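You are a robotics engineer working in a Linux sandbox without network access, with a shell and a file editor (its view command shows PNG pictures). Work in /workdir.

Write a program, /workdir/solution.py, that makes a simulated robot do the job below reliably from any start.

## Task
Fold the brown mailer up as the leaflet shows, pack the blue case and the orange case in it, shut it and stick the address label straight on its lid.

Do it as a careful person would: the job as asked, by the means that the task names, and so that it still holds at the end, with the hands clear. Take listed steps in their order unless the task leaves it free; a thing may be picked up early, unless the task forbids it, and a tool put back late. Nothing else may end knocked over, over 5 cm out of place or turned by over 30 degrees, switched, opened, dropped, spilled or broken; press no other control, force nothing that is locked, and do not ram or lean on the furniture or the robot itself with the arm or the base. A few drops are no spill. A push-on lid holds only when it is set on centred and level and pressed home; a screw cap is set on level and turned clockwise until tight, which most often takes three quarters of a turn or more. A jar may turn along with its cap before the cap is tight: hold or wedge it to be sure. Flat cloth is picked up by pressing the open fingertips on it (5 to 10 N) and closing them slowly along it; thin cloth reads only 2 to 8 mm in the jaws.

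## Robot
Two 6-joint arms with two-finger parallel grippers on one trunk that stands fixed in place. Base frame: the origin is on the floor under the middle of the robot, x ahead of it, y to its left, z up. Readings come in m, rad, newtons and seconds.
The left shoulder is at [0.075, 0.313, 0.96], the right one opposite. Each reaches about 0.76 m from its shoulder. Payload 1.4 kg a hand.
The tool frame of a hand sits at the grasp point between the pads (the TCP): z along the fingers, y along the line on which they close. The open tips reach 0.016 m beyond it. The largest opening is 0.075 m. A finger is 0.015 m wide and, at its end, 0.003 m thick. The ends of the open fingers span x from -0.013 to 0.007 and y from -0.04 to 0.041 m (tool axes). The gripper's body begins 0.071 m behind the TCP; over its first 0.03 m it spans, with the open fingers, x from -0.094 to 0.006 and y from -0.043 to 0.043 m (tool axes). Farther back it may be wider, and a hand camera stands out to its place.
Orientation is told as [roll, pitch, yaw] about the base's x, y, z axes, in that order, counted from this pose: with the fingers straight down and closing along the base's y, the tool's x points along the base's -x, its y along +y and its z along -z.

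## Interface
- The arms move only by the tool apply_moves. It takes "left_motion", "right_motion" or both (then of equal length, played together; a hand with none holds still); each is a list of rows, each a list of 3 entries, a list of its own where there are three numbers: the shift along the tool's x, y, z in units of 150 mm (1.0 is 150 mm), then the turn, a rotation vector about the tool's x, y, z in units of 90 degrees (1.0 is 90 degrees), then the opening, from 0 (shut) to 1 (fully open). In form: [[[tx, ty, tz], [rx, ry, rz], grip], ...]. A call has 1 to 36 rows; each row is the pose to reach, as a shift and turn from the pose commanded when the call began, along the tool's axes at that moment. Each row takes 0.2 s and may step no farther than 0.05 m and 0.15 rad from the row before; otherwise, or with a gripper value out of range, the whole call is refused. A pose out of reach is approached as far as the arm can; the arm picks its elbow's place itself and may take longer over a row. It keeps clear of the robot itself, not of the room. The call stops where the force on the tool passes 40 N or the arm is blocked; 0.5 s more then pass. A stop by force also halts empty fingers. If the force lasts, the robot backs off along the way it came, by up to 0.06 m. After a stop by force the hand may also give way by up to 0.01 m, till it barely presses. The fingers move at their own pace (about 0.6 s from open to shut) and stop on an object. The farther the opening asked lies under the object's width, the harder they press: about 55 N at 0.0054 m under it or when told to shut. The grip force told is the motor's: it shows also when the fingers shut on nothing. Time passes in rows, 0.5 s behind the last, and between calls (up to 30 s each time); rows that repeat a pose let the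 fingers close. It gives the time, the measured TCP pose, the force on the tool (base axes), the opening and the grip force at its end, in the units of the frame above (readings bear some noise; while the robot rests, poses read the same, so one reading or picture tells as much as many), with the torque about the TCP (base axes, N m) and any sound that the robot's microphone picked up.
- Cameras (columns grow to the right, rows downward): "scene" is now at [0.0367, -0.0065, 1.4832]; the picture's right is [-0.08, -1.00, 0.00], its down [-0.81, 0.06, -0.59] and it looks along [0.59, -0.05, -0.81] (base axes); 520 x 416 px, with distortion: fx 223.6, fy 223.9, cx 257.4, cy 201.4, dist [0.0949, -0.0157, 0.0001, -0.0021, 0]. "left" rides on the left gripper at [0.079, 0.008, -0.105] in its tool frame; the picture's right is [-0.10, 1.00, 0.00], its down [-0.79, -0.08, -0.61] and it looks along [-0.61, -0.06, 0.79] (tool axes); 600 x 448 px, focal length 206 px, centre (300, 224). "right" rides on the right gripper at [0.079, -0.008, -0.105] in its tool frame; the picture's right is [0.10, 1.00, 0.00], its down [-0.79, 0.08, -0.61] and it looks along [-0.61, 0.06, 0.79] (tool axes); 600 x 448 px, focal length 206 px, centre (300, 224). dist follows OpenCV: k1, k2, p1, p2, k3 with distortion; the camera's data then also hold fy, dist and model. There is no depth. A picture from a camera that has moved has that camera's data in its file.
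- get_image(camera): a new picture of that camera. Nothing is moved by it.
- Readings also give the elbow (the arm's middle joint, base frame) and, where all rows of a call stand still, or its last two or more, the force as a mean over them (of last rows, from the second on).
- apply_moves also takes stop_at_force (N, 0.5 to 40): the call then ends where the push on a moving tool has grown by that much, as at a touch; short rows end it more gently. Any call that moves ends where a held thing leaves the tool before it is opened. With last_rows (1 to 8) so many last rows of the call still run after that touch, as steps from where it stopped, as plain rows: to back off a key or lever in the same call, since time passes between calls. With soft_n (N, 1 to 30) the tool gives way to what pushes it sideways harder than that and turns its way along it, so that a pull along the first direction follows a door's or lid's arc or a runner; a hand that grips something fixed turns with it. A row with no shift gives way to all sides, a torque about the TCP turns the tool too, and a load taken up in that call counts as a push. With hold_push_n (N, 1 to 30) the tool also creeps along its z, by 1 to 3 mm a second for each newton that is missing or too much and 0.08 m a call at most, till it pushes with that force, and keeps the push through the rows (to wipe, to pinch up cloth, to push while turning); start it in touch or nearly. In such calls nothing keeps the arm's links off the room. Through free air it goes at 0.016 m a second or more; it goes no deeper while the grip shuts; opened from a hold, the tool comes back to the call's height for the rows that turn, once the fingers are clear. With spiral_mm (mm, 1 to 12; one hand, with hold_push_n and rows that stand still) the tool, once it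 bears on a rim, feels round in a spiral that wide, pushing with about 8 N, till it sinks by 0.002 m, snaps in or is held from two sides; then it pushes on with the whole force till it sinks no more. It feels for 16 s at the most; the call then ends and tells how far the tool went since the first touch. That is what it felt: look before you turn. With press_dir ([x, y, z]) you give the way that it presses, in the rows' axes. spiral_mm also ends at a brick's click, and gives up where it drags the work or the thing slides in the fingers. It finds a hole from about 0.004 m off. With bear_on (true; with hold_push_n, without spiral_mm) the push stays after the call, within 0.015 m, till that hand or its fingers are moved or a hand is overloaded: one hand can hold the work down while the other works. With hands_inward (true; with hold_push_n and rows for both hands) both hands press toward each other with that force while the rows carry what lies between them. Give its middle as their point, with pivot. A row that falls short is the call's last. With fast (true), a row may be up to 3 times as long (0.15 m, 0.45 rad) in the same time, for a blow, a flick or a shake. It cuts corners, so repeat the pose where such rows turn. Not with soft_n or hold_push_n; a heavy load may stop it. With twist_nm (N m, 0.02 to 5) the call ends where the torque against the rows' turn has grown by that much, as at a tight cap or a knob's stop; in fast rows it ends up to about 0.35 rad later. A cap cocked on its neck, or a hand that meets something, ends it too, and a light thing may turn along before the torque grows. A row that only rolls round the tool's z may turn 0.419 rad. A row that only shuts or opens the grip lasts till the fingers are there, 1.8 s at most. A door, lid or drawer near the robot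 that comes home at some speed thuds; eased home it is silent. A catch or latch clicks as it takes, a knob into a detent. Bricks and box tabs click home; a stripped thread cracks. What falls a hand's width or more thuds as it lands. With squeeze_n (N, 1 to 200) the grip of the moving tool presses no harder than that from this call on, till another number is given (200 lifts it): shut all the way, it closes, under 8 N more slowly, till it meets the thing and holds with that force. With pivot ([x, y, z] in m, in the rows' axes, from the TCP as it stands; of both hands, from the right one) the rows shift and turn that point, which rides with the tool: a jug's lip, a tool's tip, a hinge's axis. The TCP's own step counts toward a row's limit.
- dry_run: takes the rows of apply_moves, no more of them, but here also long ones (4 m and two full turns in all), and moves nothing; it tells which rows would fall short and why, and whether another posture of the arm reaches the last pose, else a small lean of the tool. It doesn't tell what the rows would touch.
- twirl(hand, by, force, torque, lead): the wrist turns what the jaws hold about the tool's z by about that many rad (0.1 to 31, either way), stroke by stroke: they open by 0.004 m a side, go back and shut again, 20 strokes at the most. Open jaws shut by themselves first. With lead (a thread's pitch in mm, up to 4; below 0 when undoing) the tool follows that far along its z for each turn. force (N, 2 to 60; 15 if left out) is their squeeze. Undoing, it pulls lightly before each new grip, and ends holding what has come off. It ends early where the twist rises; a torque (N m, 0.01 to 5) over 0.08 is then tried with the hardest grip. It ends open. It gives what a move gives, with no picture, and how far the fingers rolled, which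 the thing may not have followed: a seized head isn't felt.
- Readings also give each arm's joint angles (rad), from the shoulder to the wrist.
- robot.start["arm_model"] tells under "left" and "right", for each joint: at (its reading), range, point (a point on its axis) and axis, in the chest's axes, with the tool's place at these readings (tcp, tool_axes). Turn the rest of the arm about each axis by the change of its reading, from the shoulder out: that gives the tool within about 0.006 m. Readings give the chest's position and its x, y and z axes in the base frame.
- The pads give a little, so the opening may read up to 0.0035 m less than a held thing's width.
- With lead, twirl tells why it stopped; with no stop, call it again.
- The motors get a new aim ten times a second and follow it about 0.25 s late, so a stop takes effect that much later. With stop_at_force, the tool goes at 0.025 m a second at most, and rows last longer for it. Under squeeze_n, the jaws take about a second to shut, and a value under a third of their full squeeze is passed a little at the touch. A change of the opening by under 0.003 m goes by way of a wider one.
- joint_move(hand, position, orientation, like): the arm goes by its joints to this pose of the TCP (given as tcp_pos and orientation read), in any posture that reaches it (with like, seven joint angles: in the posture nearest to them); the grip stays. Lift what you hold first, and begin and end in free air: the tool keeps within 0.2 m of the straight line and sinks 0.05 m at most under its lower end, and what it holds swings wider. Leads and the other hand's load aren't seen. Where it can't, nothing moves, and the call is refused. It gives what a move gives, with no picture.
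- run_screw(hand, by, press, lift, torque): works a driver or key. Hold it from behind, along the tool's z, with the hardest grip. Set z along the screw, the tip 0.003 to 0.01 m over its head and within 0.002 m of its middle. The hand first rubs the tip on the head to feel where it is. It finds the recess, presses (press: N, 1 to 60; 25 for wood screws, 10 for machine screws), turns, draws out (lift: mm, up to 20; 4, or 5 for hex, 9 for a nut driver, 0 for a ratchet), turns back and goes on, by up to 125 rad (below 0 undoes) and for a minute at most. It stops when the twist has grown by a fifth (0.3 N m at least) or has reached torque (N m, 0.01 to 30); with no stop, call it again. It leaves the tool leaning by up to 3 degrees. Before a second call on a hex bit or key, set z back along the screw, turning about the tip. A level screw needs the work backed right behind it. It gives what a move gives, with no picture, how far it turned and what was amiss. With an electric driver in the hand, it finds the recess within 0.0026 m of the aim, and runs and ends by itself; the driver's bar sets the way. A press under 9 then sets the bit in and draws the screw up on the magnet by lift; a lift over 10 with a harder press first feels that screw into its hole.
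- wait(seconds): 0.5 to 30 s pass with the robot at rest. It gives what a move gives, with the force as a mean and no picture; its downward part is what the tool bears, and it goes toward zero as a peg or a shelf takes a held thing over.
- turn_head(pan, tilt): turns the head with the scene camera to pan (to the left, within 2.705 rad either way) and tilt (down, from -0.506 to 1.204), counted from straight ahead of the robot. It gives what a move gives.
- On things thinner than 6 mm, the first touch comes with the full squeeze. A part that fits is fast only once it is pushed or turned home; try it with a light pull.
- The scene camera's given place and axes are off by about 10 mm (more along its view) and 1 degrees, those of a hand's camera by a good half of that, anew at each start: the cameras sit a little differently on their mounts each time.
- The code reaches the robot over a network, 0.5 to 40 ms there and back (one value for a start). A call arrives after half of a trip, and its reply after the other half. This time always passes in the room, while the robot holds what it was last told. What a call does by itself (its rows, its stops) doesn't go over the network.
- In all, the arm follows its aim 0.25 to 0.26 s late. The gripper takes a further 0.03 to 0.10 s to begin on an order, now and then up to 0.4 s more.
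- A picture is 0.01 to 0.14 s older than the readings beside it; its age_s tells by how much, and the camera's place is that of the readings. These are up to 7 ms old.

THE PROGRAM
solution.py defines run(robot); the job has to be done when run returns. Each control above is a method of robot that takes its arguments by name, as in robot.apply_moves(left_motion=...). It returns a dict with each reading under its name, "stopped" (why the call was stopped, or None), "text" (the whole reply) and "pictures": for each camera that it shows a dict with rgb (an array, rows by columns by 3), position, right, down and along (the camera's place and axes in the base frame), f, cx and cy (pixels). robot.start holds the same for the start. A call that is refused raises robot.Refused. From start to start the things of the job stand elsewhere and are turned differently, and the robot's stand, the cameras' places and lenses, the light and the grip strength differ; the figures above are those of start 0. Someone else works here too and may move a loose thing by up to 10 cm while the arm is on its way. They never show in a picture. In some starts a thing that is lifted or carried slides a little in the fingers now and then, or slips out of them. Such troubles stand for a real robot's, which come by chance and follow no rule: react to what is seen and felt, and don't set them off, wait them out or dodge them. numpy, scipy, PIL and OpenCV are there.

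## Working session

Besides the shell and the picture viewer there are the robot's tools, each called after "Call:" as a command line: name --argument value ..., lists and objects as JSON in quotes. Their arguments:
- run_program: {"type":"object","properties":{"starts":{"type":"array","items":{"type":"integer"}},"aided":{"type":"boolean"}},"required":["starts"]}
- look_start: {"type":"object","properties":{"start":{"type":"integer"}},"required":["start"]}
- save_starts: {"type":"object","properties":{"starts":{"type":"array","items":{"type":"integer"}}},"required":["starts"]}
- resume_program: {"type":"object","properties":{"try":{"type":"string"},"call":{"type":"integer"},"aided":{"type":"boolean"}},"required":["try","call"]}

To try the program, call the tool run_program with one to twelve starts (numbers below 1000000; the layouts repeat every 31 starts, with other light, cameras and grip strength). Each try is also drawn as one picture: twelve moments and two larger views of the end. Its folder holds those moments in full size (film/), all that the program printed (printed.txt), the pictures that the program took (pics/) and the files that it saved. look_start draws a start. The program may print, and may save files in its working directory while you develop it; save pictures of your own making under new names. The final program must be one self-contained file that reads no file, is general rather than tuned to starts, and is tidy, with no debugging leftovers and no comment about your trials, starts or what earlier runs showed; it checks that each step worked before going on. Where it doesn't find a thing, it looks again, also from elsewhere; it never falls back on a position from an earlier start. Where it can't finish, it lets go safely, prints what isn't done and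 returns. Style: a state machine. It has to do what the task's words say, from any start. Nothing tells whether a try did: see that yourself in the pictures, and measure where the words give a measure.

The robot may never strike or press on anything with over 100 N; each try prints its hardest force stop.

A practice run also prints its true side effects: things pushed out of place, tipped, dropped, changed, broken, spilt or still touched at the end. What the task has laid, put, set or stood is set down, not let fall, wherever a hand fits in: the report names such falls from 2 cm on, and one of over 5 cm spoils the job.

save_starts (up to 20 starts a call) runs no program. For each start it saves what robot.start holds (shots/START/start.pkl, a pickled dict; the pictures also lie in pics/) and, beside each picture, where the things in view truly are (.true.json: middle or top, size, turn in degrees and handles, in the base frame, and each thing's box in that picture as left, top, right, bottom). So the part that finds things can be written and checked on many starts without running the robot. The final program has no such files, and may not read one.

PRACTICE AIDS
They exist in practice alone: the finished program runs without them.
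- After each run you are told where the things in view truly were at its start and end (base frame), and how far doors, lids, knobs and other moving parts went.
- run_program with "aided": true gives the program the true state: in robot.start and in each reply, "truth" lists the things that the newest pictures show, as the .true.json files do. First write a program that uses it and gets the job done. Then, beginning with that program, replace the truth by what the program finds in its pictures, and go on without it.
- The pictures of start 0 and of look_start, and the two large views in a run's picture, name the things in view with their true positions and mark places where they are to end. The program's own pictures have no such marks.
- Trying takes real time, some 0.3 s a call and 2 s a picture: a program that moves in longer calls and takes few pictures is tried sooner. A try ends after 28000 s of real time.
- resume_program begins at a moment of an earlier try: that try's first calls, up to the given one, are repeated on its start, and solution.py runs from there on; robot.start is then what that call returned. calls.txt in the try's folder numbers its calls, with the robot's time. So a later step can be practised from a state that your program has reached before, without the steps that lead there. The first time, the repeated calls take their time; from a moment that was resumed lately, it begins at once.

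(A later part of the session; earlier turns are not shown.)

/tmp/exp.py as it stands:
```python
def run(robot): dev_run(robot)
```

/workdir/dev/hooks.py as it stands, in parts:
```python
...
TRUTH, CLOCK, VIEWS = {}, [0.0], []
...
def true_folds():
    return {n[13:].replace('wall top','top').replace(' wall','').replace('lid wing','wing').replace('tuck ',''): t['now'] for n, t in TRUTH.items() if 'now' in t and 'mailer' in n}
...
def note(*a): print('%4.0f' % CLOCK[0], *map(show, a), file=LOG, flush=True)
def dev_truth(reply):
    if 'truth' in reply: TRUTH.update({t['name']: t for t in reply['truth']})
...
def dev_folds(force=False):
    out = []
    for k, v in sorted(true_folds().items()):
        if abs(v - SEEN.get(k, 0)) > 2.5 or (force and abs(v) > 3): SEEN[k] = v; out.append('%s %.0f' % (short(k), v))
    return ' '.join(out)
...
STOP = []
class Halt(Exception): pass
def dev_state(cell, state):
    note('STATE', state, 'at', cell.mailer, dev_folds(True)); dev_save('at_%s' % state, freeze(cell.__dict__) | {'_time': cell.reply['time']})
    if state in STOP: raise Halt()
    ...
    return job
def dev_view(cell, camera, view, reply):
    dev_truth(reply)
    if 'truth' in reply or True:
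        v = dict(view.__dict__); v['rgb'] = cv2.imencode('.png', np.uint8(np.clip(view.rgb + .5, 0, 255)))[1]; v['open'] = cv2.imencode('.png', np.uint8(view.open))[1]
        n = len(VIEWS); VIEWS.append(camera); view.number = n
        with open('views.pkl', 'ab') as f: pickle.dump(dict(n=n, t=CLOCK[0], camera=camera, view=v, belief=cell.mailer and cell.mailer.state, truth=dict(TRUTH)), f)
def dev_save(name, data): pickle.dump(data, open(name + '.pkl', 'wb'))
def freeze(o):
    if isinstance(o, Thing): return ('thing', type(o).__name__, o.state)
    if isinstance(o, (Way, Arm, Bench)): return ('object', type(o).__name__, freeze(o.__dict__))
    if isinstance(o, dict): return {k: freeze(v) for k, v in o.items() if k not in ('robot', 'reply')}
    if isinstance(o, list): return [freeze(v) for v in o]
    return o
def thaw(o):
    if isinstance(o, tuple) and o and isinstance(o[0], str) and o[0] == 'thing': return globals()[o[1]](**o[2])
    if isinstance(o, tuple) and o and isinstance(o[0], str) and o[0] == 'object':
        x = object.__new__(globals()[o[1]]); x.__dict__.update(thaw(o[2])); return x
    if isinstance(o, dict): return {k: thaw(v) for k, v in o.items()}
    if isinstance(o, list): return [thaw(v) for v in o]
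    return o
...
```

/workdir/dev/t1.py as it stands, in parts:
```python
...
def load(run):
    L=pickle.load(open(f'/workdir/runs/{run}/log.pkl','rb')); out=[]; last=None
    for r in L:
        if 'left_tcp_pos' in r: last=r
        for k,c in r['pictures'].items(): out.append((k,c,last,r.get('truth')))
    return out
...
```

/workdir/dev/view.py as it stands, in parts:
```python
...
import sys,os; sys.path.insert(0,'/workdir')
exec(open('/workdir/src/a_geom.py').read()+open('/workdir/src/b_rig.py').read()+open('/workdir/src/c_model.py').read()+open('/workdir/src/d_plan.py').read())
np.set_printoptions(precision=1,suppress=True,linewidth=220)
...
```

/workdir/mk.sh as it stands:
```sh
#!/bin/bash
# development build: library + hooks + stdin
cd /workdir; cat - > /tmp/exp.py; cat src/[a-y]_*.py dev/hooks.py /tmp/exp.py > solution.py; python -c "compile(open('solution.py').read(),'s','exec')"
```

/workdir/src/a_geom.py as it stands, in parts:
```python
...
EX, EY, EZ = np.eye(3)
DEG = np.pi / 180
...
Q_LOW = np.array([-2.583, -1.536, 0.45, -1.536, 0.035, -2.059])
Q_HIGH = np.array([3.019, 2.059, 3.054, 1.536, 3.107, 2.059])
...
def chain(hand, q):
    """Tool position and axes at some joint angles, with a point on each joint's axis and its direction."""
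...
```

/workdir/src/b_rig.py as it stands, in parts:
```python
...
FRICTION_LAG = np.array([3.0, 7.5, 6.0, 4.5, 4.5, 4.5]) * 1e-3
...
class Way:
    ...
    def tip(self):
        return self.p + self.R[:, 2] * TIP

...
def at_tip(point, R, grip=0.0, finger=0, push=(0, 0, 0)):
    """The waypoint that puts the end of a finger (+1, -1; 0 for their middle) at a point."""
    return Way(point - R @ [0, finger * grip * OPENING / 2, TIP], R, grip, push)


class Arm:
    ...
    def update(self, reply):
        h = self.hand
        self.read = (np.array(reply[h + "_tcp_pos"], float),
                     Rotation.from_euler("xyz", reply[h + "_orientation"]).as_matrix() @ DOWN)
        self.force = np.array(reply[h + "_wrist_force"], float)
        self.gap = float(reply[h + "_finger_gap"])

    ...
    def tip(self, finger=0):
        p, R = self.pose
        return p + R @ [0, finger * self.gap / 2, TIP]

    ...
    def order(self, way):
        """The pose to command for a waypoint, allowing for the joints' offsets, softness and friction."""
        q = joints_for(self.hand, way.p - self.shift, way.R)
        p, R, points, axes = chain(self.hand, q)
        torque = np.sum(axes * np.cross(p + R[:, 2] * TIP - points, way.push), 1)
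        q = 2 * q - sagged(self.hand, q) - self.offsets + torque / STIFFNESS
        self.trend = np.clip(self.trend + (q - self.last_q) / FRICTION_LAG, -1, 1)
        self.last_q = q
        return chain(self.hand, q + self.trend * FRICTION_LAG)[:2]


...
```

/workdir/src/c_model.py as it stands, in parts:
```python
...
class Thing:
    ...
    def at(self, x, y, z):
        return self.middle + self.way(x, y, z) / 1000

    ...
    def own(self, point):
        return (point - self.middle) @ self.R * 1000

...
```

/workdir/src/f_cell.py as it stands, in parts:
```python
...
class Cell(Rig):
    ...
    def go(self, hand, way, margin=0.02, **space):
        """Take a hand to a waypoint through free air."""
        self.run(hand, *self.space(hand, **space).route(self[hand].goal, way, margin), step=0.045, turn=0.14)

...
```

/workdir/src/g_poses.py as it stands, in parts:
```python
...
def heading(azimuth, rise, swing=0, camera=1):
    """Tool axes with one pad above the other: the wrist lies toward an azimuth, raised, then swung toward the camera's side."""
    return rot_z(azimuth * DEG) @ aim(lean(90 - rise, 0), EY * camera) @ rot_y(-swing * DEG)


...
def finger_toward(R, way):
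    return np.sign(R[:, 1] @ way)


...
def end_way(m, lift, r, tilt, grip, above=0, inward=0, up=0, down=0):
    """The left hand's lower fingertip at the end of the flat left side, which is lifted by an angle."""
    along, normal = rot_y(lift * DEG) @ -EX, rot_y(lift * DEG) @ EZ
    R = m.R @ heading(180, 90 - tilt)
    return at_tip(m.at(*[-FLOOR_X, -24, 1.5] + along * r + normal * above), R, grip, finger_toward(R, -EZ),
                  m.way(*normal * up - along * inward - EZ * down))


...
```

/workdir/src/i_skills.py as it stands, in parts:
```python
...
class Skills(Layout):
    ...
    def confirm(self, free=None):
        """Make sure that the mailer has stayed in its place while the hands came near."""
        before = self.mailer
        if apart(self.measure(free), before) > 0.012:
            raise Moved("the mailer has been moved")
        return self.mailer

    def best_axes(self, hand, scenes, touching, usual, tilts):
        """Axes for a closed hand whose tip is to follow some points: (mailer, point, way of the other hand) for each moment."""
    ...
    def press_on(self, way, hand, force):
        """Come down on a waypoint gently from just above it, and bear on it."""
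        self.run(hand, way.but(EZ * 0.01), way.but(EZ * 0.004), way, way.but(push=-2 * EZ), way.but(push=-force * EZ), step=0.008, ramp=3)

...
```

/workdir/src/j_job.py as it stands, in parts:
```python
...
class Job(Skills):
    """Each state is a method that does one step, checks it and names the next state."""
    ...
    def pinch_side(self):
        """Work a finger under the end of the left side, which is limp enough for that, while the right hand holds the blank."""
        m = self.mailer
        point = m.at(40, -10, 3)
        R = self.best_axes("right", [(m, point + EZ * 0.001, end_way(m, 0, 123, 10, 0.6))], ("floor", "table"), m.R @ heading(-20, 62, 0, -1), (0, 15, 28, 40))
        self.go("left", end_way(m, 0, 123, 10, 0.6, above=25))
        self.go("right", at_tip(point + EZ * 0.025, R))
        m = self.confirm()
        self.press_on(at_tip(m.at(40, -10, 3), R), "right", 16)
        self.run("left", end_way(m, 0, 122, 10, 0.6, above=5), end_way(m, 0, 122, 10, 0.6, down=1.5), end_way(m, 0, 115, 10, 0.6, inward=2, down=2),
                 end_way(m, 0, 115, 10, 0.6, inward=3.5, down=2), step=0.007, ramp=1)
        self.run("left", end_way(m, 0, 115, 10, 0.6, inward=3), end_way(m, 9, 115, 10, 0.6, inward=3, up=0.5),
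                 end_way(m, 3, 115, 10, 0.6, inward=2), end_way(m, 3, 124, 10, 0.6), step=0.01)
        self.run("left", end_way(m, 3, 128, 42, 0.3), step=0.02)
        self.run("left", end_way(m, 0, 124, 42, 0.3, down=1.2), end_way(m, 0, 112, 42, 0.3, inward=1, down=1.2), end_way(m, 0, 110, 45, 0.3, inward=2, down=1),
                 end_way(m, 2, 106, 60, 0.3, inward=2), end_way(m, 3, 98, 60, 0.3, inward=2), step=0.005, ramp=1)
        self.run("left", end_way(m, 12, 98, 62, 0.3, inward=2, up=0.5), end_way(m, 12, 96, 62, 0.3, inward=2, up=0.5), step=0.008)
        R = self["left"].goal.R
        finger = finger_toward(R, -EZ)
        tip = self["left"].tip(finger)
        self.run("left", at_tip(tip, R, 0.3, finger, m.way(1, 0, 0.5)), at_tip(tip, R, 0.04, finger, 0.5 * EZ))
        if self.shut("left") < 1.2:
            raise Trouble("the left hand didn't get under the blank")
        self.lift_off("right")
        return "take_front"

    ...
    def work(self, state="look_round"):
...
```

```bash
cd /workdir; sed -n 200,252p dev/x.py | cut -c1-260; for r in 036 037 038 039 040 041 042 043 044 045; do echo "-- $r"; grep -E "released|under|pinched|^up|ear up|^in " runs/${r}_start13/log.txt | head -8 | cut -c1-170; done
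```

```text
    """as tool(), then swung by gam about the pads' normal toward the camera side"""
    return tool(m,az,el,roll,cam)@rot_y(-gam*DEG)
def chain_way(m,h,th,r,B,gam=0,off=0,g=0.6,N=0,T=0,down=0,y=-24):
    """lower pad's end r from the side crease along the straight chain at th"""
    s=-SIDE[h]; t=th*DEG; R=toolq(m,90-90*s,90-B,gam,-s); f=lower(R) if B<=89 else 0
    if B<0: f=lower(toolq(m,90-90*s,80,gam,-s))
    w=at_tip(m.at(s*(83.3+r*np.cos(t)+off*np.sin(t)),y,1.5+r*np.sin(t)-off*np.cos(t)),R,g,f,push=m.way(-s*(N*np.cos(t)+T*np.sin(t)),0,T*np.cos(t)-N*np.sin(t)-down)); w.f=f; return w
def front_way(m,th,r,el,gam=30,x=20,off=0,g=0.3,T=0,N=0,down=0,az=-90):
    t=th*DEG; R=toolq(m,az,el,gam,1); f=lower(toolq(m,az,45,gam,1))
    w=at_tip(wall_pt(m,'front',x,r,th,off-1.5),R,g,f,push=m.way(0,N*np.cos(t)+T*np.sin(t),T*np.cos(t)-N*np.sin(t)-down)); w.f=f; return w

def scoop_chain(b,h):
    m=b.m; W=lambda *a,**k:chain_way(m,h,*a,**k); f=W(0,0,10).f
    b.go(h,W(0,123,10,off=-25))
    b.mv(h,W(0,122,10,off=-5),W(0,122,10,down=1.5),W(0,115,10,N=2,down=2),W(0,115,10,N=3.5,down=2),step=0.007,ramp=1)
    b.mv(h,W(0,115,10,N=3),W(9,115,10,N=3,T=.5),W(3,115,10,N=2),W(3,124,10),step=0.01); b.rep('released',h,f)
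    b.mv(h,W(3,128,42),step=0.02); b.mv(h,W(0,124,42,down=1.2),W(0,112,42,N=1,down=1.2),W(0,110,45,N=2,down=1),W(2,106,58,N=2),W(2,98,58,N=2),step=0.005,ramp=1); b.rep('under',h,f)
    return W
def plate_way(m,th,r,el,gam=30,x=20,off=0,g=0.3,T=0,N=0,down=0,az=-90,y0=49.4,f=None):
    """lower pad's end under a plate that turns about the line y0"""
    t=th*DEG; R=toolq(m,az,el,gam,1); f=lower(toolq(m,az,45,gam,1)) if f is None else f
    w=at_tip(m.at(x,y0-r*np.cos(t)-off*np.sin(t),1.5+r*np.sin(t)-off*np.cos(t)),R,g,f,push=m.way(0,N*np.cos(t)+T*np.sin(t),T*np.cos(t)-N*np.sin(t)-down)); w.f=f; return w
def leanings(leans=(0,15,28,40),step=30,cams=45):
    return [(B,aim(lean(B,a),[np.cos(c*DEG),np.sin(c*DEG),0])) for B in leans for a in(range(0,360,step) if B else [0]) for c in range(0,360,cams)]
def choose(b,h,cands,states,but=(),cap=0.02,tag=''):
    """cands: (cost, [way per state]); states: (mailer, other way)"""
    sp=[Space(b[h],b.blocks,m,o) for m,o in states]; best=(-9,None,None)
    for cost,ws in sorted(cands,key=lambda c:c[0]):
        if cap-cost<=best[0]: break
        if min(b[h].joint_margin(w) for w in ws)*0.4-cost<best[0]: continue
        g=cap; why='ok'
        for i,(s,w) in enumerate(zip(sp,ws)):
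            G={k:v for k,v in s.gaps(w).items() if k not in but}; n=min(G,key=G.get)
            if G[n]<g: g,why=G[n],(i,n)
            if g-cost<best[0]: break
        else: best=(g-cost,ws,(g,why))
    R=best[1][0].R; d=-R[:,2]
    log('chose',tag,h,'gap %.0f'%(best[2][0]*1000),best[2][1],'lean %.0f az %.0f cam %.0f'%(np.arccos(d[2])/DEG,np.arctan2(d[1],d[0])/DEG,np.arctan2(R[1,0],R[0,0])/DEG)); return best[1]
def now(b,h): return Way(*b[h].pose,b[h].goal.grip)
def hold_at(b,h,x,y,states,panel,F=16):
    p=b.m.at(x,y,3); ws=choose(b,h,[(B*1e-4,[at_tip(p+[0,0,0.001],R)]*len(states)) for B,R in leanings()],states,but=('table',)+panel,tag='hold')
    m=b.m; hold(b,h,x,y,ws[0].R,F); b.m=Mailer(m.x,m.y,m.yaw,b.m.folds)
def pinch_chain(b,h):
    m=b.m; W=lambda *a,**k:chain_way(m,h,*a,**k); f=W(0,0,10).f
    b.go(h,W(0,123,10,off=-25))
    b.mv(h,W(0,122,10,off=-5),W(0,122,10,down=1.5),W(0,115,10,N=2,down=2),W(0,115,10,N=3.5,down=2),step=0.007,ramp=1)
    b.mv(h,W(0,115,10,N=3),W(9,115,10,N=3,T=.5),W(3,115,10,N=2),W(3,124,10),step=0.01); b.rep('released',h,f)
    b.mv(h,W(3,128,42,g=.3),step=0.02); V=lambda *a,**k:W(*a,g=.3,**k)
    b.mv(h,V(0,124,42,down=1.2),V(0,112,42,N=1,down=1.2),V(0,110,45,N=2,down=1),V(2,106,60,N=2),V(3,98,60,N=2),step=0.005,ramp=1); b.rep('under',h,f)
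    b.mv(h,V(12,98,62,N=2,T=.5),V(12,96,62,N=2,T=.5),step=0.008); b.rep('up',h,f)
    tip=b[h].tip(f); R=b[h].goal.R
    b.mv(h,at_tip(tip,R,.3,f,push=m.way(SIDE[h]*1,0,0.5)),at_tip(tip,R,0.04,f,push=[0,0,.5])); b.mv(h,b[h].goal.but(grip=0),rest=1); b.rep('pinched',h,f)
    return W
-- 036
in r tip [-31.7 -97.7   2.7] lag [-1.7  6.4  1.8] F [  0. -13.   5.] g46 front -0.0 | m -0 1 0 
up 6 r tip [-31.1 -97.1   7.9] lag [-0.9  6.9  1.6] F [ -2. -14.  -1.] g46 front 4.8 | m -0 1 0 
up 13 r tip [-21.   -8.8  51.8] lag [ 6.6 87.2 44. ] F [1. 3. 1.] g45 front -0.0 | m 1 2 0  HANDS 14
up 17 r tip [-19.7  -2.2  55. ] lag [ 8.  92.  43.6] F [ 1.  1. -0.] g45 front -0.0 | m 1 2 0  HANDS 8
up 22 r tip [-20.7  -2.8  55.3] lag [ 7.2 90.1 39.8] F [-1.  0. -0.] g45 front -0.0 | m 1 2 0  HANDS 9
released r tip [ -31.  -116.3   11.9] lag [-0.9 -0.8 -1.7] F [ 0.  1. -0.] g45 front -0.0 | m 1 2 0 
in r tip [-24.2 -70.9  10.7] lag [ 5.  31.  11.3] F [-2. -2.  1.] g45 front -0.0 | m 1 2 0 
up 10 r tip [-17.  -29.1  40.7] lag [11.4 68.6 34.8] F [-1. -2.  0.] g45 front -0.0 | m 1 2 0 
-- 037
in l tip [ -2.8 245.9  -1.1] lag [-2.6 -2.1 -2.3] F [1. 5. 3.] g45 back -0.0 flap -0.0 front 0.0 lid -0.0 | m 0 0 0 
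up l tip [ -2.2 244.2  28.1] lag [-1.9 -2.2  2.8] F [-4.  4. -0.] g45 back 3.3 flap 0.2 front 1.8 lid 3.3 | m 0 0 0 z2 t2
released l tip [  2.6 259.8  10.3] lag [2.5 0.3 0.6] F [ 3.  0. -0.] g45 back -0.2 flap 0.2 front 0.1 lid 0.1 | m 0 0 0 
under l tip [  8.6 238.4   5.4] lag [0. 0. 0.] F [-0. -0. -0.] g45 back -0.2 flap 0.2 front 0.1 lid 0.1 | m -0 1 0 
kept under t 60.3
pinched l tip [  9.9 231.7  13.7] lag [9.4 2.5 5.9] F [ 4.  1. -1.] g0 back -0.2 flap 0.2 front 0.1 lid 0.1 | m -0 1 0 
-- 038
in l tip [-38.4 246.6  14.7] lag [ 1.5 -1.6 13. ] F [1. 3. 6.] g45 back 0.0 flap -0.0 front 0.0 lid -0.0 | m 0 0 0 
up 5 l tip [-42.6 226.4  30.7] lag [ -2.4 -18.    0.8] F [-1.  0. -1.] g45 back 0.0 flap -0.0 front 0.0 lid -0.0 | m 0 0 0 
up 12 l tip [-40.1 213.7  69.7] lag [ -0.2 -19.6  -0.1] F [ 1. -0. -0.] g45 back 0.0 flap -0.0 front 0.0 lid -0.0 | m 0 0 0 
up 18 l tip [-39.3 205.1  87.5] lag [  0.6 -19.9  -1.2] F [-0. -0. -1.] g45 back 0.0 flap -0.0 front 0.0 lid -0.0 | m 0 0 0 
up 24 l tip [-38.7 195.5 103.3] lag [  1.1 -19.4  -3.3] F [-0.  0.  0.] g45 back 0.0 flap -0.0 front 0.0 lid -0.0 | m 0 0 0 
released l tip [-39.7 263.7  24.4] lag [0.3 0.5 0.4] F [-1.  0. -0.] g45 back 0.0 flap -0.0 front 0.0 lid -0.0 | m 0 0 0 
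under l tip [-40.8 232.1   4.6] lag [-0.7  0.7  1.1] F [-1. -0.  0.] g45 back 0.0 flap -0.0 front 0.0 lid -0.0 | m 0 0 0 
up l tip [-39.5 133.  162.6] lag [ 0.5 -6.7  4.1] F [ 2.  1. -1.] g45 back 0.0 front 0.0 lid -0.0 | m 0 0 0 
-- 039
-- 040
-- 041
in l tip [ -3.9 246.2  -1.5] lag [-3.6 -1.7 -2.8] F [0. 4. 3.] g45 back 0.0 flap 0.0 front 0.0 lid 0.0 | m 0 0 0 
up 5 l tip [ -3.3 244.7  24.1] lag [-3.1 -1.8 -1.2] F [ 0.  3. -0.] g45 back 4.4 flap 0.6 front 0.0 lid 4.0 | m 0 0 0 
up 12 l tip [ -1.  224.7  60.3] lag [ -1.  -13.5   1.9] F [-2.  0. -1.] g45 back 0.5 flap 1.0 front 0.1 lid -0.8 | m 0 0 0 
up 18 l tip [ -0.1 212.6  85.7] lag [ -0.1 -15.3   1.8] F [-0. -1. -0.] g45 back 0.5 flap 1.0 front 0.1 lid -0.8 | m 0 0 0 
up 24 l tip [ -0.6 201.6 102.7] lag [ -0.7 -16.6   0.5] F [ 0.  1. -1.] g45 back 0.5 flap 1.0 front 0.1 lid -0.8 | m 0 0 0 
released l tip [  0.  253.5  66.9] lag [ 0.1 -0.6  0.8] F [-1. -0. -0.] g45 back 0.5 flap 1.0 front 0.1 lid -0.8 | m 0 0 0 
under l tip [  5.7 245.1   1.4] lag [ 5.  10.  -0.2] F [-1. -1.  1.] g45 back 0.5 flap 1.0 front 0.1 lid -0.8 | m 0 0 0 
up l tip [  6.1 175.9 135.6] lag [5.2 2.  4.6] F [3. 3. 1.] g45 back 12 flap 6.4 front 0.1 lid 45 | m 0 0 0 
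-- 042
-- 043
-- 044
released l tip [-208.1  -26.5    7.5] lag [-0.8 -2.3 -0.5] F [ 0. -0. -1.] g45 front 0.1 | m 0 0 0 
under l tip [-193.8  -22.5   -0.2] lag [-7.5  1.4 -3.4] F [-1. -2.  2.] g45 front 0.1 | m 0 0 0 
kept under t 84.3
-- 045
released l tip [-208.   -25.9    7.1] lag [-0.7 -1.8 -1. ] F [-0. -1.  1.] g45 back 0.0 front 0.1 | m 0 0 0 
under l tip [-189.8  -25.3    1.1] lag [-7.7 -1.  -3.6] F [-7. -1. -0.] g46 back 0.0 front 0.1 lo 1.7 | m 0 0 0 
kept under t 86.0
```

```bash
cd /workdir; head -3 runs/079_start13/calls.txt | cut -c1-200; tail -14 runs/079_start13/calls.txt | cut -c1-160; head -3 runs/077_start13/calls.txt | cut -c1-160;  ls runs/079_start13; python - <<'E'
import pickle
for s in (5,13,9,22):
    d=pickle.load(open(f'/workdir/runs/079_start{s}/at_pinch_side.pkl','rb')); print(s,d['_time'])
E
```

```text
1 1.1 s turn_head
2 4.0 s apply_moves
3 6.8 s apply_moves
84 173.6 s apply_moves
85 173.6 s get_image
86 175.6 s apply_moves
87 178.3 s apply_moves
88 180.1 s apply_moves
89 180.1 s get_image
90 181.8 s apply_moves
91 183.3 s apply_moves
92 183.3 s get_image
93 185.9 s apply_moves
94 188.6 s apply_moves
95 190.5 s apply_moves
96 192.2 s apply_moves
97 194.0 s apply_moves
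1 2.8 s apply_moves
2 5.8 s apply_moves
3 6.9 s turn_head
at_clear_cases.pkl
at_look_round.pkl
at_pinch_side.pkl
at_slide_blank.pkl
calls.txt
film
film.png
log.txt
pics
printed.txt
solution.py
views.pkl
5 225.7
13 180.1
9 191.5
22 180.0
```

```bash
cd /workdir; python - <<'E'
s=open('dev/hooks.py').read()
a=s.index('def dev_state'); b=s.index('def dev_view')
s=s[:a]+'''CALLS = [0]
class Counted:
    def __init__(s, robot): s._r = robot
    def __getattr__(s, name):
        f = getattr(s._r, name)
        if name in ('start', 'Refused'): return f
        def call(**k):
            CALLS[0] += 1; r = f(**k); CLOCK[0] = r.get('time', CLOCK[0]); return r
        return call
def dev_state(cell, state):
    note('STATE', state, '#%d' % CALLS[0], 'at', cell.mailer, dev_folds(True), 'cpu %.0f' % time.process_time())
    dev_save('at_%s' % state, freeze(cell.__dict__) | {'_time': CLOCK[0], '_call': CALLS[0]})
    if state in STOP: raise Halt()
def dev_run(robot, stop=(), state=None, before=None):
    import glob
    STOP.extend(stop); dev_truth(robot.start); robot = Counted(robot); t = robot.start.get('time', 0)
    if t > 0:
        for path in sorted(glob.glob('/workdir/runs/*/at_*.pkl'), key=os.path.getmtime, reverse=True):
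            d = pickle.load(open(path, 'rb'))
            if abs(d['_time'] - t) < 0.08 and (not state or path.endswith('at_%s.pkl' % state)): break
        else: note('NO STATE FOR', t); return
        job = object.__new__(Job); job.__dict__.update(getattr(Job, 'dev_defaults', {})); job.__dict__.update(thaw(d)); job.robot, job.reply = robot, robot.start
        state = os.path.basename(path)[3:-4]; CALLS[0] = d.get('_call', 0); CLOCK[0] = t; note('resumed', path)
    else: job = Job(robot)
    try:
        if before: state = before(job) or state
        job.work(*[state] * bool(state)); note('DONE', dev_folds(True))
    except Halt: note('HALT')
    except Exception as e: note('FAIL', repr(e)[:150], [(f.name, f.lineno) for f in traceback.extract_tb(e.__traceback__)][2:], dev_folds(True))
    return job
def dev_side(tag):
    T = true_folds(); a, b, c = (T.get('left ' + k, 0) for k in ('outer', 'top', 'inner'))
    note('  side', tag, '%.1f %.1f %.1f' % (a, b, c), 'end %.1f' % (55.2 * np.sin(a * DEG) + 6.5 * np.sin((a + b) * DEG) + 53.3 * np.sin((a + b + c) * DEG)))
'''+s[b:]
open('dev/hooks.py','w').write(s)

s=open('src/b_rig.py').read()
s=s.replace("return chain(self.hand, q + self.trend * FRICTION_LAG)[:2]","return chain(self.hand, np.clip(q + self.trend * FRICTION_LAG, Q_LOW + 0.01, Q_HIGH - 0.01))[:2]")
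open('src/b_rig.py','w').write(s)

s=open('src/j_job.py').read()
a=s.index('        self.run("left", end_way(m, 0, 122, 10, 0.6, above=5)'); b=s.index('        R = self["left"].goal.R')
s=s[:a]+'''        for tilt, grip, lift in ((10, 0.6, 9), (14, 0.45, 17), (22, 0.3, 24)):
            def way(angle, r, **more):
                return end_way(m, angle, r, tilt, grip, **more)

            self.run("left", way(0, 122, above=5), way(0, 122, down=1.2), way(0, 115, inward=2, down=1.5), way(0, 115, inward=3, down=1.5), step=0.007, ramp=1)
            dev_side('in')  #DEV
            self.run("left", way(0, 115, inward=3), way(lift, 114, inward=2.5, up=0.5), step=0.01, rest=1)
            dev_side('up')  #DEV
            self.run("left", way(lift / 3, 115, inward=2), way(lift / 3, 125), step=0.01)
            dev_side('off')  #DEV
        self.run("left", end_way(m, 3, 128, 42, 0.3), step=0.02)
        self.run("left", end_way(m, 0, 124, 42, 0.3, above=-0.5), end_way(m, 0, 110, 45, 0.3, above=-0.5, inward=1),
                 end_way(m, 3, 104, 60, 0.3, inward=1), end_way(m, 12, 96, 62, 0.3, inward=1.5, up=0.5), step=0.007, ramp=1)
        dev_side('under')  #DEV
'''+s[b:]
open('src/j_job.py','w').write(s)
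E
./mk.sh <<< 'def run(robot): dev_run(robot, stop=["take_front"])'; for s in 9 22; do grep -n -E " (191.5|180.0) s" runs/079_start$s/calls.txt; done
```

```text
102:102 191.5 s apply_moves
103:103 191.5 s get_image
88:88 180.0 s apply_moves
```

Call:
resume_program --try "runs/079_start13" --call 89 --aided true

```text
start 13: the program ran to its end; ended at 204 s after 15 calls; force stops 1, the hardest at 40 N; side effects: pin mailer is still touched; picture: runs/080_start13/film.png
truly, at the start (base frame, m): brown mailer middle [0.431, -0.007, 0.741], turned -88.0 degrees; blue case middle [0.578, 0.268, 0.748], turned 11.0 degrees; brown mailer inside top [0.435, -0.006, 0.743], turned -88.0 degrees; orange case middle [0.593, 0.175, 0.748], turned 90.0 degrees; address label middle [0.512, -0.339, 0.815], turned -79.0 degrees; brown mailer right front ear middle [0.359, -0.11, 0.741], turned to -0.0 degrees (shut 90.0, open 0.0); brown mailer right outer wall middle [0.434, -0.118, 0.741], turned to -0.0 degrees (shut 90.0, open 0.0); brown mailer front wall middle [0.354, -0.009, 0.741], turned to 0.0 degrees (shut 90.0, open 0.0); brown mailer right wall top middle [0.435, -0.148, 0.741], turned to -0.0 degrees (shut 90.0, open 0.0); brown mailer left front ear middle [0.352, 0.092, 0.741], turned to -0.0 degrees (shut 90.0, open 0.0); brown mailer right inner wall middle [0.436, -0.178, 0.741], turned to -0.0 degrees (shut 90.0, open 0.0); brown mailer left inner wall middle [0.426, 0.165, 0.741], turned to -0.0 degrees (shut 90.0, open 0.0); brown mailer left wall top middle [0.427, 0.135, 0.741], turned to -0.0 degrees (shut 90.0, open 0.0); brown mailer left outer wall middle [0.428, 0.104, 0.741], turned to -0.0 degrees (shut 90.0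, open 0.0); brown mailer right back ear middle [0.51, -0.106, 0.741], turned to 0.0 degrees (shut 90.0, open 0.0); brown mailer back wall middle [0.508, -0.004, 0.741], turned to -0.0 degrees (shut 90.0, open 0.0)
truly, at the end (base frame, m): brown mailer middle [0.446, 0.021, 0.742], turned -64.0 degrees; blue case middle [0.6, 0.302, 0.748], turned -89.0 degrees; brown mailer inside top [0.45, 0.023, 0.743], turned -64.0 degrees; orange case middle [0.515, 0.334, 0.748], turned 147.0 degrees; address label middle [0.512, -0.339, 0.815], turned -79.0 degrees; brown mailer left inner wall middle [0.369, 0.175, 0.745], turned to 0.9 degrees (shut 90.0, open 0.0); brown mailer right outer wall middle [0.496, -0.078, 0.742], turned to 0.0 degrees (shut 90.0, open 0.0); brown mailer left wall top middle [0.383, 0.148, 0.743], turned to 0.8 degrees (shut 90.0, open 0.0); brown mailer front wall middle [0.377, -0.013, 0.742], turned to 0.1 degrees (shut 90.0, open 0.0); brown mailer right front ear middle [0.424, -0.103, 0.742], turned to 0.0 degrees (shut 90.0, open 0.0); brown mailer right wall top middle [0.509, -0.106, 0.742], turned to -0.1 degrees (shut 90.0, open 0.0); brown mailer left outer wall middle [0.397, 0.121, 0.742], turned to 1.8 degrees (shut 90.0, open 0.0); brown mailer back wall middle [0.515, 0.056, 0.741], turned to 0.0 degrees (shut 90.0, open 0.0); brown mailer right back ear middle [0.559, -0.036, 0.742], turned to 0.0 degrees (shut 90.0, open 0.0); brown mailer left front ear middle [0.333, 0.078, 0.742], turned to 0.0 degrees (shut 90.0, open 0.0); brown mailer right inner wall middle [0.523, -0.133, 0.742], turned to 0.1 degrees (shut 90.0, open 0.0)
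truly, parts that move: brown mailer right front ear turns from 90 (shut) to 0 (open) degrees: -0 at the start, -0 to -0 on the way, 0 at the end; brown mailer right outer wall turns from 90 (shut) to 0 (open) degrees: -0 at the start, -0 to -0 on the way, 0 at the end; brown mailer front wall turns from 90 (shut) to 0 (open) degrees: 0 at the start, 0 to 0.1 on the way, 0.1 at the end; brown mailer right wall top turns from 90 (shut) to 0 (open) degrees: -0 at the start, -0.1 to -0 on the way, -0.1 at the end; brown mailer left front ear turns from 90 (shut) to 0 (open) degrees: -0 at the start, -0 to -0 on the way, 0 at the end; brown mailer right inner wall turns from 90 (shut) to 0 (open) degrees: -0 at the start, -0 to 0.1 on the way, 0.1 at the end; brown mailer left inner wall turns from 90 (shut) to 0 (open) degrees: -0 at the start, -0 to 8 on the way, 0.9 at the end; brown mailer left wall top turns from 90 (shut) to 0 (open) degrees: -0 at the start, -0.1 to 9.1 on the way, 0.8 at the end
```

```bash
cd /workdir; ./l 13
```

```text
/workdir/runs/080_start13
 180 resumed /workdir/runs/079_start13/at_pinch_side.pkl
 180 STATE pinch_side #0 at <x 450 yaw 296 y 15>  cpu 1
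 180 axes right floor room 12 off 6
 183   fit n176/0.95 m -6 -1 1 1d
 186   .press_on r(42 -12 -1) lag(2 -2 -4) g0.2  | m -6 -1 -0 1d
 188   .pinch_side l(-172 -24 6) lag(4 -0 0) g45.0  | m -6 -1 -0 1d
 188   side in 0.0 -0.1 0.1 end -0.0
 190   .pinch_side l(-171 -24 25) lag(2 -0 1) g44.9 li 4 lo 6 lt 4 | m -6 -1 -0 1d
 190   side up 5.8 4.0 3.6 end 19.0
 191   .pinch_side l(-188 -26 12) lag(-2 -2 0) g44.4 lo 1 lt 1 | m -6 -1 -0 1d
 191   side off 0.6 1.1 1.2 end 3.5
 193   .pinch_side l(-178 -22 6) lag(4 2 0) g33.7 li 1 | m -6 -1 -0 1d
 193   side in 0.0 0.8 0.9 end 1.7
 194   .pinch_side l(-173 -22 40) lag(3 2 1) g33.6 li 7 lo 11 lt 8 | m -6 -1 -0 1d
 194   side up 11.1 7.5 6.6 end 35.4
 196   .pinch_side l(-191 -25 18) lag(-0 -1 -0) g33.4 li 1 lo 0 lt 1 | m -6 -1 -0 1d
 196   side off 0.0 0.9 1.0 end 1.9
 198   .pinch_side l(-184 -22 7) lag(4 2 1) g22.6  | m -6 -1 -0 1d
 198   side in 0.0 0.8 0.9 end 1.7
 200   .pinch_side l(-174 -22 52) lag(3 2 0) g22.6 li 8 lo 16 lt 9 | m -6 -1 -0 1d
 200   side up 16.1 9.1 8.0 end 47.3
 201   .pinch_side l(-198 -25 24) lag(-2 -1 0) g22.5 li 1 lo 2 lt 1 | m -6 -1 -0 1d
 201   side off 1.8 0.8 0.9 end 5.3
 202   .pinch_side l(-204 -25 15) lag(-1 -1 -0) g22.5  | m -6 -1 -0 1d
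 204    >> stopped in row 6 (left hand): the force on the tool passed its limit at 40 N (the readings are from after the stop); the commanded pose is now the measured one
 204   .pinch_side l(-191 -24 10) lag(-19 0 -21) g22.3  | m -6 -1 1 0d
 204 FAIL Trouble('a move was stopped: stopped in row 6 (left hand): the force on the tool passed its limit at 40 N (the readings are from after the stop); the  [('pinch_side', 1670), ('run', 863), ('run_both', 867)] 
```

```bash
cd /workdir; python - <<'E'
s=open('src/j_job.py').read()
a=s.index('        for tilt, grip, lift in ((10, 0.6, 9)'); b=s.index('        R = self["left"].goal.R')
s=s[:a]+'''        self.run("left", end_way(m, 0, 122, 10, 0.6, above=5), end_way(m, 0, 122, 10, 0.6, down=1.2), end_way(m, 0, 115, 10, 0.6, inward=2, down=1.5),
                 end_way(m, 0, 115, 10, 0.6, inward=3, down=1.5), step=0.007, ramp=1)
        self.run("left", *[end_way(m, lift, 114, 10, 0.6, inward=3, up=min(lift / 30, 0.7)) for lift in (0, 9, 18, 27, 36, 44)], step=0.01, rest=2)
        dev_side('up')  #DEV
        self.run("left", end_way(m, 30, 114, 10, 0.6, inward=2), end_way(m, 16, 115, 10, 0.6, inward=1), end_way(m, 12, 130, 10, 0.6), step=0.012)
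        dev_side('off')  #DEV
        self.run("left", end_way(m, 3, 130, 50, 0.36), step=0.02)
        dev_side('off')  #DEV
        self.run("left", end_way(m, 0, 124, 50, 0.36, above=1), end_way(m, 0, 110, 52, 0.36, above=1),
                 end_way(m, 4, 100, 60, 0.36, inward=0.5), end_way(m, 12, 96, 62, 0.3, inward=1, up=0.3), step=0.007, ramp=1)
        dev_side('under')  #DEV
'''+s[b:]
open('src/j_job.py','w').write(s)
E
./mk.sh <<< 'def run(robot): dev_run(robot, stop=["left_ears"])'
```

```text
(no output)
```

Call:
resume_program --try "runs/079_start13" --call 89 --aided true

```text
start 13: the program ran to its end; ended at 197 s after 9 calls; force stops 1, the hardest at 40 N; side effects: pin mailer is still touched; picture: runs/081_start13/film.png
truly, at the start (base frame, m): brown mailer middle [0.431, -0.007, 0.741], turned -88.0 degrees; blue case middle [0.578, 0.268, 0.748], turned 11.0 degrees; brown mailer inside top [0.435, -0.006, 0.743], turned -88.0 degrees; orange case middle [0.593, 0.175, 0.748], turned 90.0 degrees; address label middle [0.512, -0.339, 0.815], turned -79.0 degrees; brown mailer right front ear middle [0.359, -0.11, 0.741], turned to -0.0 degrees (shut 90.0, open 0.0); brown mailer right outer wall middle [0.434, -0.118, 0.741], turned to -0.0 degrees (shut 90.0, open 0.0); brown mailer front wall middle [0.354, -0.009, 0.741], turned to 0.0 degrees (shut 90.0, open 0.0); brown mailer right wall top middle [0.435, -0.148, 0.741], turned to -0.0 degrees (shut 90.0, open 0.0); brown mailer left front ear middle [0.352, 0.092, 0.741], turned to -0.0 degrees (shut 90.0, open 0.0); brown mailer right inner wall middle [0.436, -0.178, 0.741], turned to -0.0 degrees (shut 90.0, open 0.0); brown mailer left inner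 wall middle [0.426, 0.165, 0.741], turned to -0.0 degrees (shut 90.0, open 0.0); brown mailer left wall top middle [0.427, 0.135, 0.741], turned to -0.0 degrees (shut 90.0, open 0.0); brown mailer left outer wall middle [0.428, 0.104, 0.741], turned to -0.0 degrees (shut 90.0, open 0.0); brown mailer right back ear middle [0.51, -0.106, 0.741], turned to 0.0 degrees (shut 90.0, open 0.0); brown mailer back wall middle [0.508, -0.004, 0.741], turned to -0.0 degrees (shut 90.0, open 0.0)
truly, at the end (base frame, m): brown mailer middle [0.446, 0.021, 0.741], turned -64.0 degrees; blue case middle [0.6, 0.302, 0.748], turned -89.0 degrees; brown mailer inside top [0.45, 0.023, 0.743], turned -64.0 degrees; orange case middle [0.515, 0.334, 0.748], turned 147.0 degrees; address label middle [0.512, -0.339, 0.815], turned -79.0 degrees; brown mailer left inner wall middle [0.369, 0.175, 0.742], turned to 0.1 degrees (shut 90.0, open 0.0); brown mailer right outer wall middle [0.496, -0.078, 0.742], turned to 0.0 degrees (shut 90.0, open 0.0); brown mailer left wall top middle [0.383, 0.148, 0.742], turned to 0.2 degrees (shut 90.0, open 0.0); brown mailer front wall middle [0.377, -0.013, 0.742], turned to 0.1 degrees (shut 90.0, open 0.0); brown mailer right front ear middle [0.424, -0.103, 0.742], turned to 0.0 degrees (shut 90.0, open 0.0); brown mailer right wall top middle [0.509, -0.106, 0.742], turned to -0.1 degrees (shut 90.0, open 0.0); brown mailer back wall middle [0.515, 0.056, 0.742], turned to 0.0 degrees (shut 90.0, open 0.0); brown mailer right back ear middle [0.559, -0.036, 0.742], turned to 0.0 degrees (shut 90.0, open 0.0); brown mailer left outer wall middle [0.397, 0.121, 0.742], turned to 0.5 degrees (shut 90.0, open 0.0); brown mailer left front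 ear middle [0.333, 0.078, 0.742], turned to 0.0 degrees (shut 90.0, open 0.0); brown mailer right inner wall middle [0.523, -0.133, 0.742], turned to 0.1 degrees (shut 90.0, open 0.0)
truly, parts that move: brown mailer right front ear turns from 90 (shut) to 0 (open) degrees: -0 at the start, -0 to -0 on the way, 0 at the end; brown mailer right outer wall turns from 90 (shut) to 0 (open) degrees: -0 at the start, -0 to -0 on the way, 0 at the end; brown mailer front wall turns from 90 (shut) to 0 (open) degrees: 0 at the start, 0 to 0.1 on the way, 0.1 at the end; brown mailer right wall top turns from 90 (shut) to 0 (open) degrees: -0 at the start, -0.1 to -0 on the way, -0.1 at the end; brown mailer left front ear turns from 90 (shut) to 0 (open) degrees: -0 at the start, -0 to -0 on the way, 0 at the end; brown mailer right inner wall turns from 90 (shut) to 0 (open) degrees: -0 at the start, -0 to 0.1 on the way, 0.1 at the end; brown mailer left inner wall turns from 90 (shut) to 0 (open) degrees: -0 at the start, -0 to 0.2 on the way, 0.1 at the end; brown mailer left wall top turns from 90 (shut) to 0 (open) degrees: -0 at the start, -0.2 to 0.2 on the way, 0.2 at the end
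```

```bash
cd /workdir; ./l 13
```

```text
/workdir/runs/081_start13
 180 resumed /workdir/runs/080_start13/at_pinch_side.pkl
 180 STATE pinch_side #0 at <x 450 yaw 296 y 15>  cpu 1
 180 axes right floor room 12 off 6
 183   fit n174/0.94 m -6 -1 1 1d
 186   .press_on r(42 -12 -1) lag(2 -2 -4) g0.2  | m -6 -1 -0 1d
 188   .pinch_side l(-172 -23 6) lag(4 1 0) g45.0  | m -6 -1 -0 1d
 192   .pinch_side l(-130 -20 88) lag(13 4 3) g44.5  | m -6 -1 -0 1d
 192   side up 0.5 0.2 0.1 end 1.3
 194   .pinch_side l(-189 -24 32) lag(-0 0 -0) g44.5  | m -6 -1 -0 1d
 194   side off 0.5 0.2 0.1 end 1.3
 196   .pinch_side l(-206 -26 17) lag(-1 -2 -1) g27.2  | m -6 -1 -0 1d
 196   side off 0.5 0.2 0.1 end 1.3
 197    >> stopped in row 4 (left hand): the force on the tool passed its limit at 40 N (the readings are from after the stop); the commanded pose is now the measured one
 197   .pinch_side l(-200 -24 13) lag(-28 -0 -19) g27.0  | m -6 -1 -0 0d
 197 FAIL Trouble('a move was stopped: stopped in row 4 (left hand): the force on the tool passed its limit at 40 N (the readings are from after the stop); the  [('pinch_side', 1667), ('run', 863), ('run_both', 867)] 
```

```bash
cd /workdir; cat > /tmp/e1.py <<'E'
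def exp(job):
    global dev_moved
    self = job; m = self.mailer
    point = m.at(40, -10, 3)
    R = self.best_axes("right", [(m, point + EZ * 0.001, end_way(m, 0, 123, 10, 0.6))], ("floor", "table"), m.R @ heading(-20, 62, 0, -1), (0, 15, 28, 40))
    self.go("left", end_way(m, 0, 123, 10, 0.6, above=25))
    self.go("right", at_tip(point + EZ * 0.025, R))
    m = self.confirm()
    self.press_on(at_tip(m.at(40, -10, 3), R), "right", 16)
    dev_moved = lambda *a: None
    f = finger_toward(end_way(m, 0, 123, 10, .6).R, -EZ)
    P = lambda: m.own(self["left"].tip(f))
    for down, N, tilt, slow in ((1.5, 3, 10, 0), (3, 4, 10, 0), (3, 4, 10, 1), (3, 2.5, 10, 1), (3, 4, 18, 1), (3, 6, 7, 1)):
        for k in range(3):
            W = lambda a, r, **kw: end_way(m, a, r, tilt, .6, **kw)
            self.run("left", W(0, 123, above=8), W(0, 122, above=2), W(0, 122, down=down), step=0.007, ramp=1, rest=1); a = P()
            self.run("left", W(0, 115, inward=N*.6, down=down*.7), W(0, 115, inward=N, down=down*.6), step=0.007, ramp=1, rest=1); b = P()
            if slow: self.run("left", W(0, 115, inward=N), W(2, 115, inward=N, up=.1), W(5, 115, inward=N, up=.2), W(9, 114, inward=N, up=.4), step=0.005, ramp=.7)
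            else: self.run("left", W(0, 115, inward=N), W(9, 114, inward=N, up=.3), step=0.01)
            dev_side('%s %s %s %s | table %s edge %s up %s' % (down, N, tilt, slow, a, b, P()))
            self.run("left", W(4, 115, inward=1), W(4, 125), step=0.01)
    raise Halt()
def run(robot): dev_run(robot, before=exp)
E
./mk.sh < /tmp/e1.py
```

```text
(no output)
```

Call:
resume_program --try "runs/079_start13" --call 89 --aided true

```text
start 13: the program ran to its end; ended at 301 s after 76 calls; force stops 0; side effects: pin mailer is still touched; picture: runs/082_start13/film.png
truly, at the start (base frame, m): brown mailer middle [0.431, -0.007, 0.741], turned -88.0 degrees; blue case middle [0.578, 0.268, 0.748], turned 11.0 degrees; brown mailer inside top [0.435, -0.006, 0.743], turned -88.0 degrees; orange case middle [0.593, 0.175, 0.748], turned 90.0 degrees; address label middle [0.512, -0.339, 0.815], turned -79.0 degrees; brown mailer right front ear middle [0.359, -0.11, 0.741], turned to -0.0 degrees (shut 90.0, open 0.0); brown mailer right outer wall middle [0.434, -0.118, 0.741], turned to -0.0 degrees (shut 90.0, open 0.0); brown mailer front wall middle [0.354, -0.009, 0.741], turned to 0.0 degrees (shut 90.0, open 0.0); brown mailer right wall top middle [0.435, -0.148, 0.741], turned to -0.0 degrees (shut 90.0, open 0.0); brown mailer left front ear middle [0.352, 0.092, 0.741], turned to -0.0 degrees (shut 90.0, open 0.0); brown mailer right inner wall middle [0.436, -0.178, 0.741], turned to -0.0 degrees (shut 90.0, open 0.0); brown mailer left inner wall middle [0.426, 0.165, 0.741], turned to -0.0 degrees (shut 90.0, open 0.0); brown mailer left wall top middle [0.427, 0.135, 0.741], turned to -0.0 degrees (shut 90.0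, open 0.0); brown mailer left outer wall middle [0.428, 0.104, 0.741], turned to -0.0 degrees (shut 90.0, open 0.0); brown mailer right back ear middle [0.51, -0.106, 0.741], turned to 0.0 degrees (shut 90.0, open 0.0); brown mailer back wall middle [0.508, -0.004, 0.741], turned to -0.0 degrees (shut 90.0, open 0.0)
truly, at the end (base frame, m): brown mailer middle [0.447, 0.02, 0.741], turned -63.0 degrees; blue case middle [0.6, 0.302, 0.748], turned -89.0 degrees; brown mailer inside top [0.45, 0.022, 0.743], turned -63.0 degrees; orange case middle [0.515, 0.334, 0.748], turned 147.0 degrees; address label middle [0.512, -0.339, 0.815], turned -79.0 degrees; brown mailer left inner wall middle [0.37, 0.174, 0.743], turned to 1.0 degrees (shut 90.0, open 0.0); brown mailer left wall top middle [0.383, 0.147, 0.742], turned to 0.9 degrees (shut 90.0, open 0.0); brown mailer right outer wall middle [0.496, -0.079, 0.742], turned to 0.1 degrees (shut 90.0, open 0.0); brown mailer front wall middle [0.378, -0.014, 0.742], turned to 0.1 degrees (shut 90.0, open 0.0); brown mailer right front ear middle [0.425, -0.104, 0.742], turned to 0.0 degrees (shut 90.0, open 0.0); brown mailer left outer wall middle [0.397, 0.119, 0.742], turned to 0.2 degrees (shut 90.0, open 0.0); brown mailer right wall top middle [0.51, -0.107, 0.742], turned to -0.1 degrees (shut 90.0, open 0.0); brown mailer back wall middle [0.516, 0.055, 0.742], turned to 0.1 degrees (shut 90.0, open 0.0); brown mailer right back ear middle [0.56, -0.037, 0.742], turned to 0.1 degrees (shut 90.0, open 0.0); brown mailer left front ear middle [0.334, 0.077, 0.742], turned to 0.0 degrees (shut 90.0, open 0.0); brown mailer right inner wall middle [0.524, -0.134, 0.742], turned to 0.1 degrees (shut 90.0,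 open 0.0)
truly, parts that move: brown mailer right front ear turns from 90 (shut) to 0 (open) degrees: -0 at the start, -0 to -0 on the way, 0 at the end; brown mailer right outer wall turns from 90 (shut) to 0 (open) degrees: -0 at the start, -0 to 0.1 on the way, 0.1 at the end; brown mailer front wall turns from 90 (shut) to 0 (open) degrees: 0 at the start, 0 to 0.1 on the way, 0.1 at the end; brown mailer right wall top turns from 90 (shut) to 0 (open) degrees: -0 at the start, -0.1 to -0 on the way, -0.1 at the end; brown mailer left front ear turns from 90 (shut) to 0 (open) degrees: -0 at the start, -0 to -0 on the way, 0 at the end; brown mailer right inner wall turns from 90 (shut) to 0 (open) degrees: -0 at the start, -0 to 0.1 on the way, 0.1 at the end; brown mailer left inner wall turns from 90 (shut) to 0 (open) degrees: -0 at the start, -0 to 6.2 on the way, 1 at the end; brown mailer left wall top turns from 90 (shut) to 0 (open) degrees: -0 at the start, -0.2 to 6.7 on the way, 0.9 at the end
```

```bash
cd /workdir; ./l 13
```

```text
/workdir/runs/082_start13
 180 resumed /workdir/runs/081_start13/at_pinch_side.pkl
 180 axes right floor room 12 off 6
 183   fit n177/0.95 m -6 -1 1 1d
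 186   .press_on r(43 -12 -1) lag(3 -2 -4) g0.2  | m -6 -1 -0 1d
 190   side 1.5 3 10 0 | table [-207.3  -26.9    1.2] edge [-194.6  -25.3    2. ] up [-186.6  -21.9   22. ] -0.0 0.8 1.0 end 1.8
 196   side 1.5 3 10 0 | table [-207.8  -25.8    1.1] edge [-194.3  -24.2    2.1] up [-193.2  -24.3   19.7] 5.7 4.0 3.5 end 18.7
 201   side 1.5 3 10 0 | table [-208.5  -26.7    1.1] edge [-194.2  -22.9    1.3] up [-192.6  -23.4   19.3] 6.1 4.3 3.8 end 20.1
 207   side 3 4 10 0 | table [-207.6  -25.1    1. ] edge [-193.8  -22.6    1.4] up [-192.2  -22.5   20.1] 6.5 4.6 4.0 end 21.4
 212   side 3 4 10 0 | table [-207.2  -24.5    1.2] edge [-194.1  -22.9    1.8] up [-192.4  -22.9   20.2] 5.5 4.8 4.3 end 19.9
 218   side 3 4 10 0 | table [-207.7  -25.7    1.2] edge [-194.2  -22.7    1.4] up [-192.5  -22.7   21. ] 5.6 4.7 4.2 end 19.9
 225   side 3 4 10 1 | table [-207.7  -25.1    1.1] edge [-193.7  -23.5    1.1] up [-191.8  -23.4   20.9] 6.1 4.7 4.2 end 20.9
 231   side 3 4 10 1 | table [-208.2  -26.8    1. ] edge [-193.7  -23.2    1.2] up [-192.3  -23.    21.5] 5.9 5.1 4.5 end 21.2
 238   side 3 4 10 1 | table [-208.4  -25.2    1.3] edge [-193.7  -23.2    1.3] up [-191.8  -23.2   21.1] 6.1 5.1 4.6 end 21.6
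 245   side 3 2.5 10 1 | table [-207.7  -24.6    1.3] edge [-194.4  -25.1    1.3] up [-192.4  -24.8   21.1] 6.9 3.9 3.4 end 20.9
 251   side 3 2.5 10 1 | table [-208.4  -26.4    0.9] edge [-194.2  -24.2    1.3] up [-192.8  -24.    19. ] 6.4 3.6 3.1 end 19.4
 258   side 3 2.5 10 1 | table [-208.3  -25.1    1.1] edge [-194.   -23.7    1.9] up [-192.1  -23.9   20.5] 6.9 4.2 3.6 end 21.4
 264   side 3 4 18 1 | table [-207.3  -25.7    1.3] edge [-194.   -23.9    2.8] up [-192.4  -24.1   20.7] 6.1 4.4 3.8 end 20.2
 271   side 3 4 18 1 | table [-208.3  -25.5    1.4] edge [-193.8  -22.7    1.8] up [-191.8  -22.8   20.9] 6.1 4.5 4.1 end 20.6
 278   side 3 4 18 1 | table [-207.   -24.9    1.6] edge [-193.6  -24.1    1.9] up [-192.2  -24.3   21.3] 6.0 4.6 4.1 end 20.5
 285   side 3 6 7 1 | table [-206.6  -25.1    0.9] edge [-192.8  -23.5    1.2] up [-191.1  -23.4   20.1] 4.8 5.5 5.0 end 19.8
 292   side 3 6 7 1 | table [-207.1  -25.4    1. ] edge [-192.4  -23.3    1.1] up [-190.2  -23.3   20.9] 4.6 6.7 6.2 end 21.7
 300   side 3 6 7 1 | table [-206.5  -24.9    0.9] edge [-192.3  -22.8    1.6] up [-190.2  -22.9   20.8] 4.6 6.7 6.2 end 21.7
 301 HALT
```

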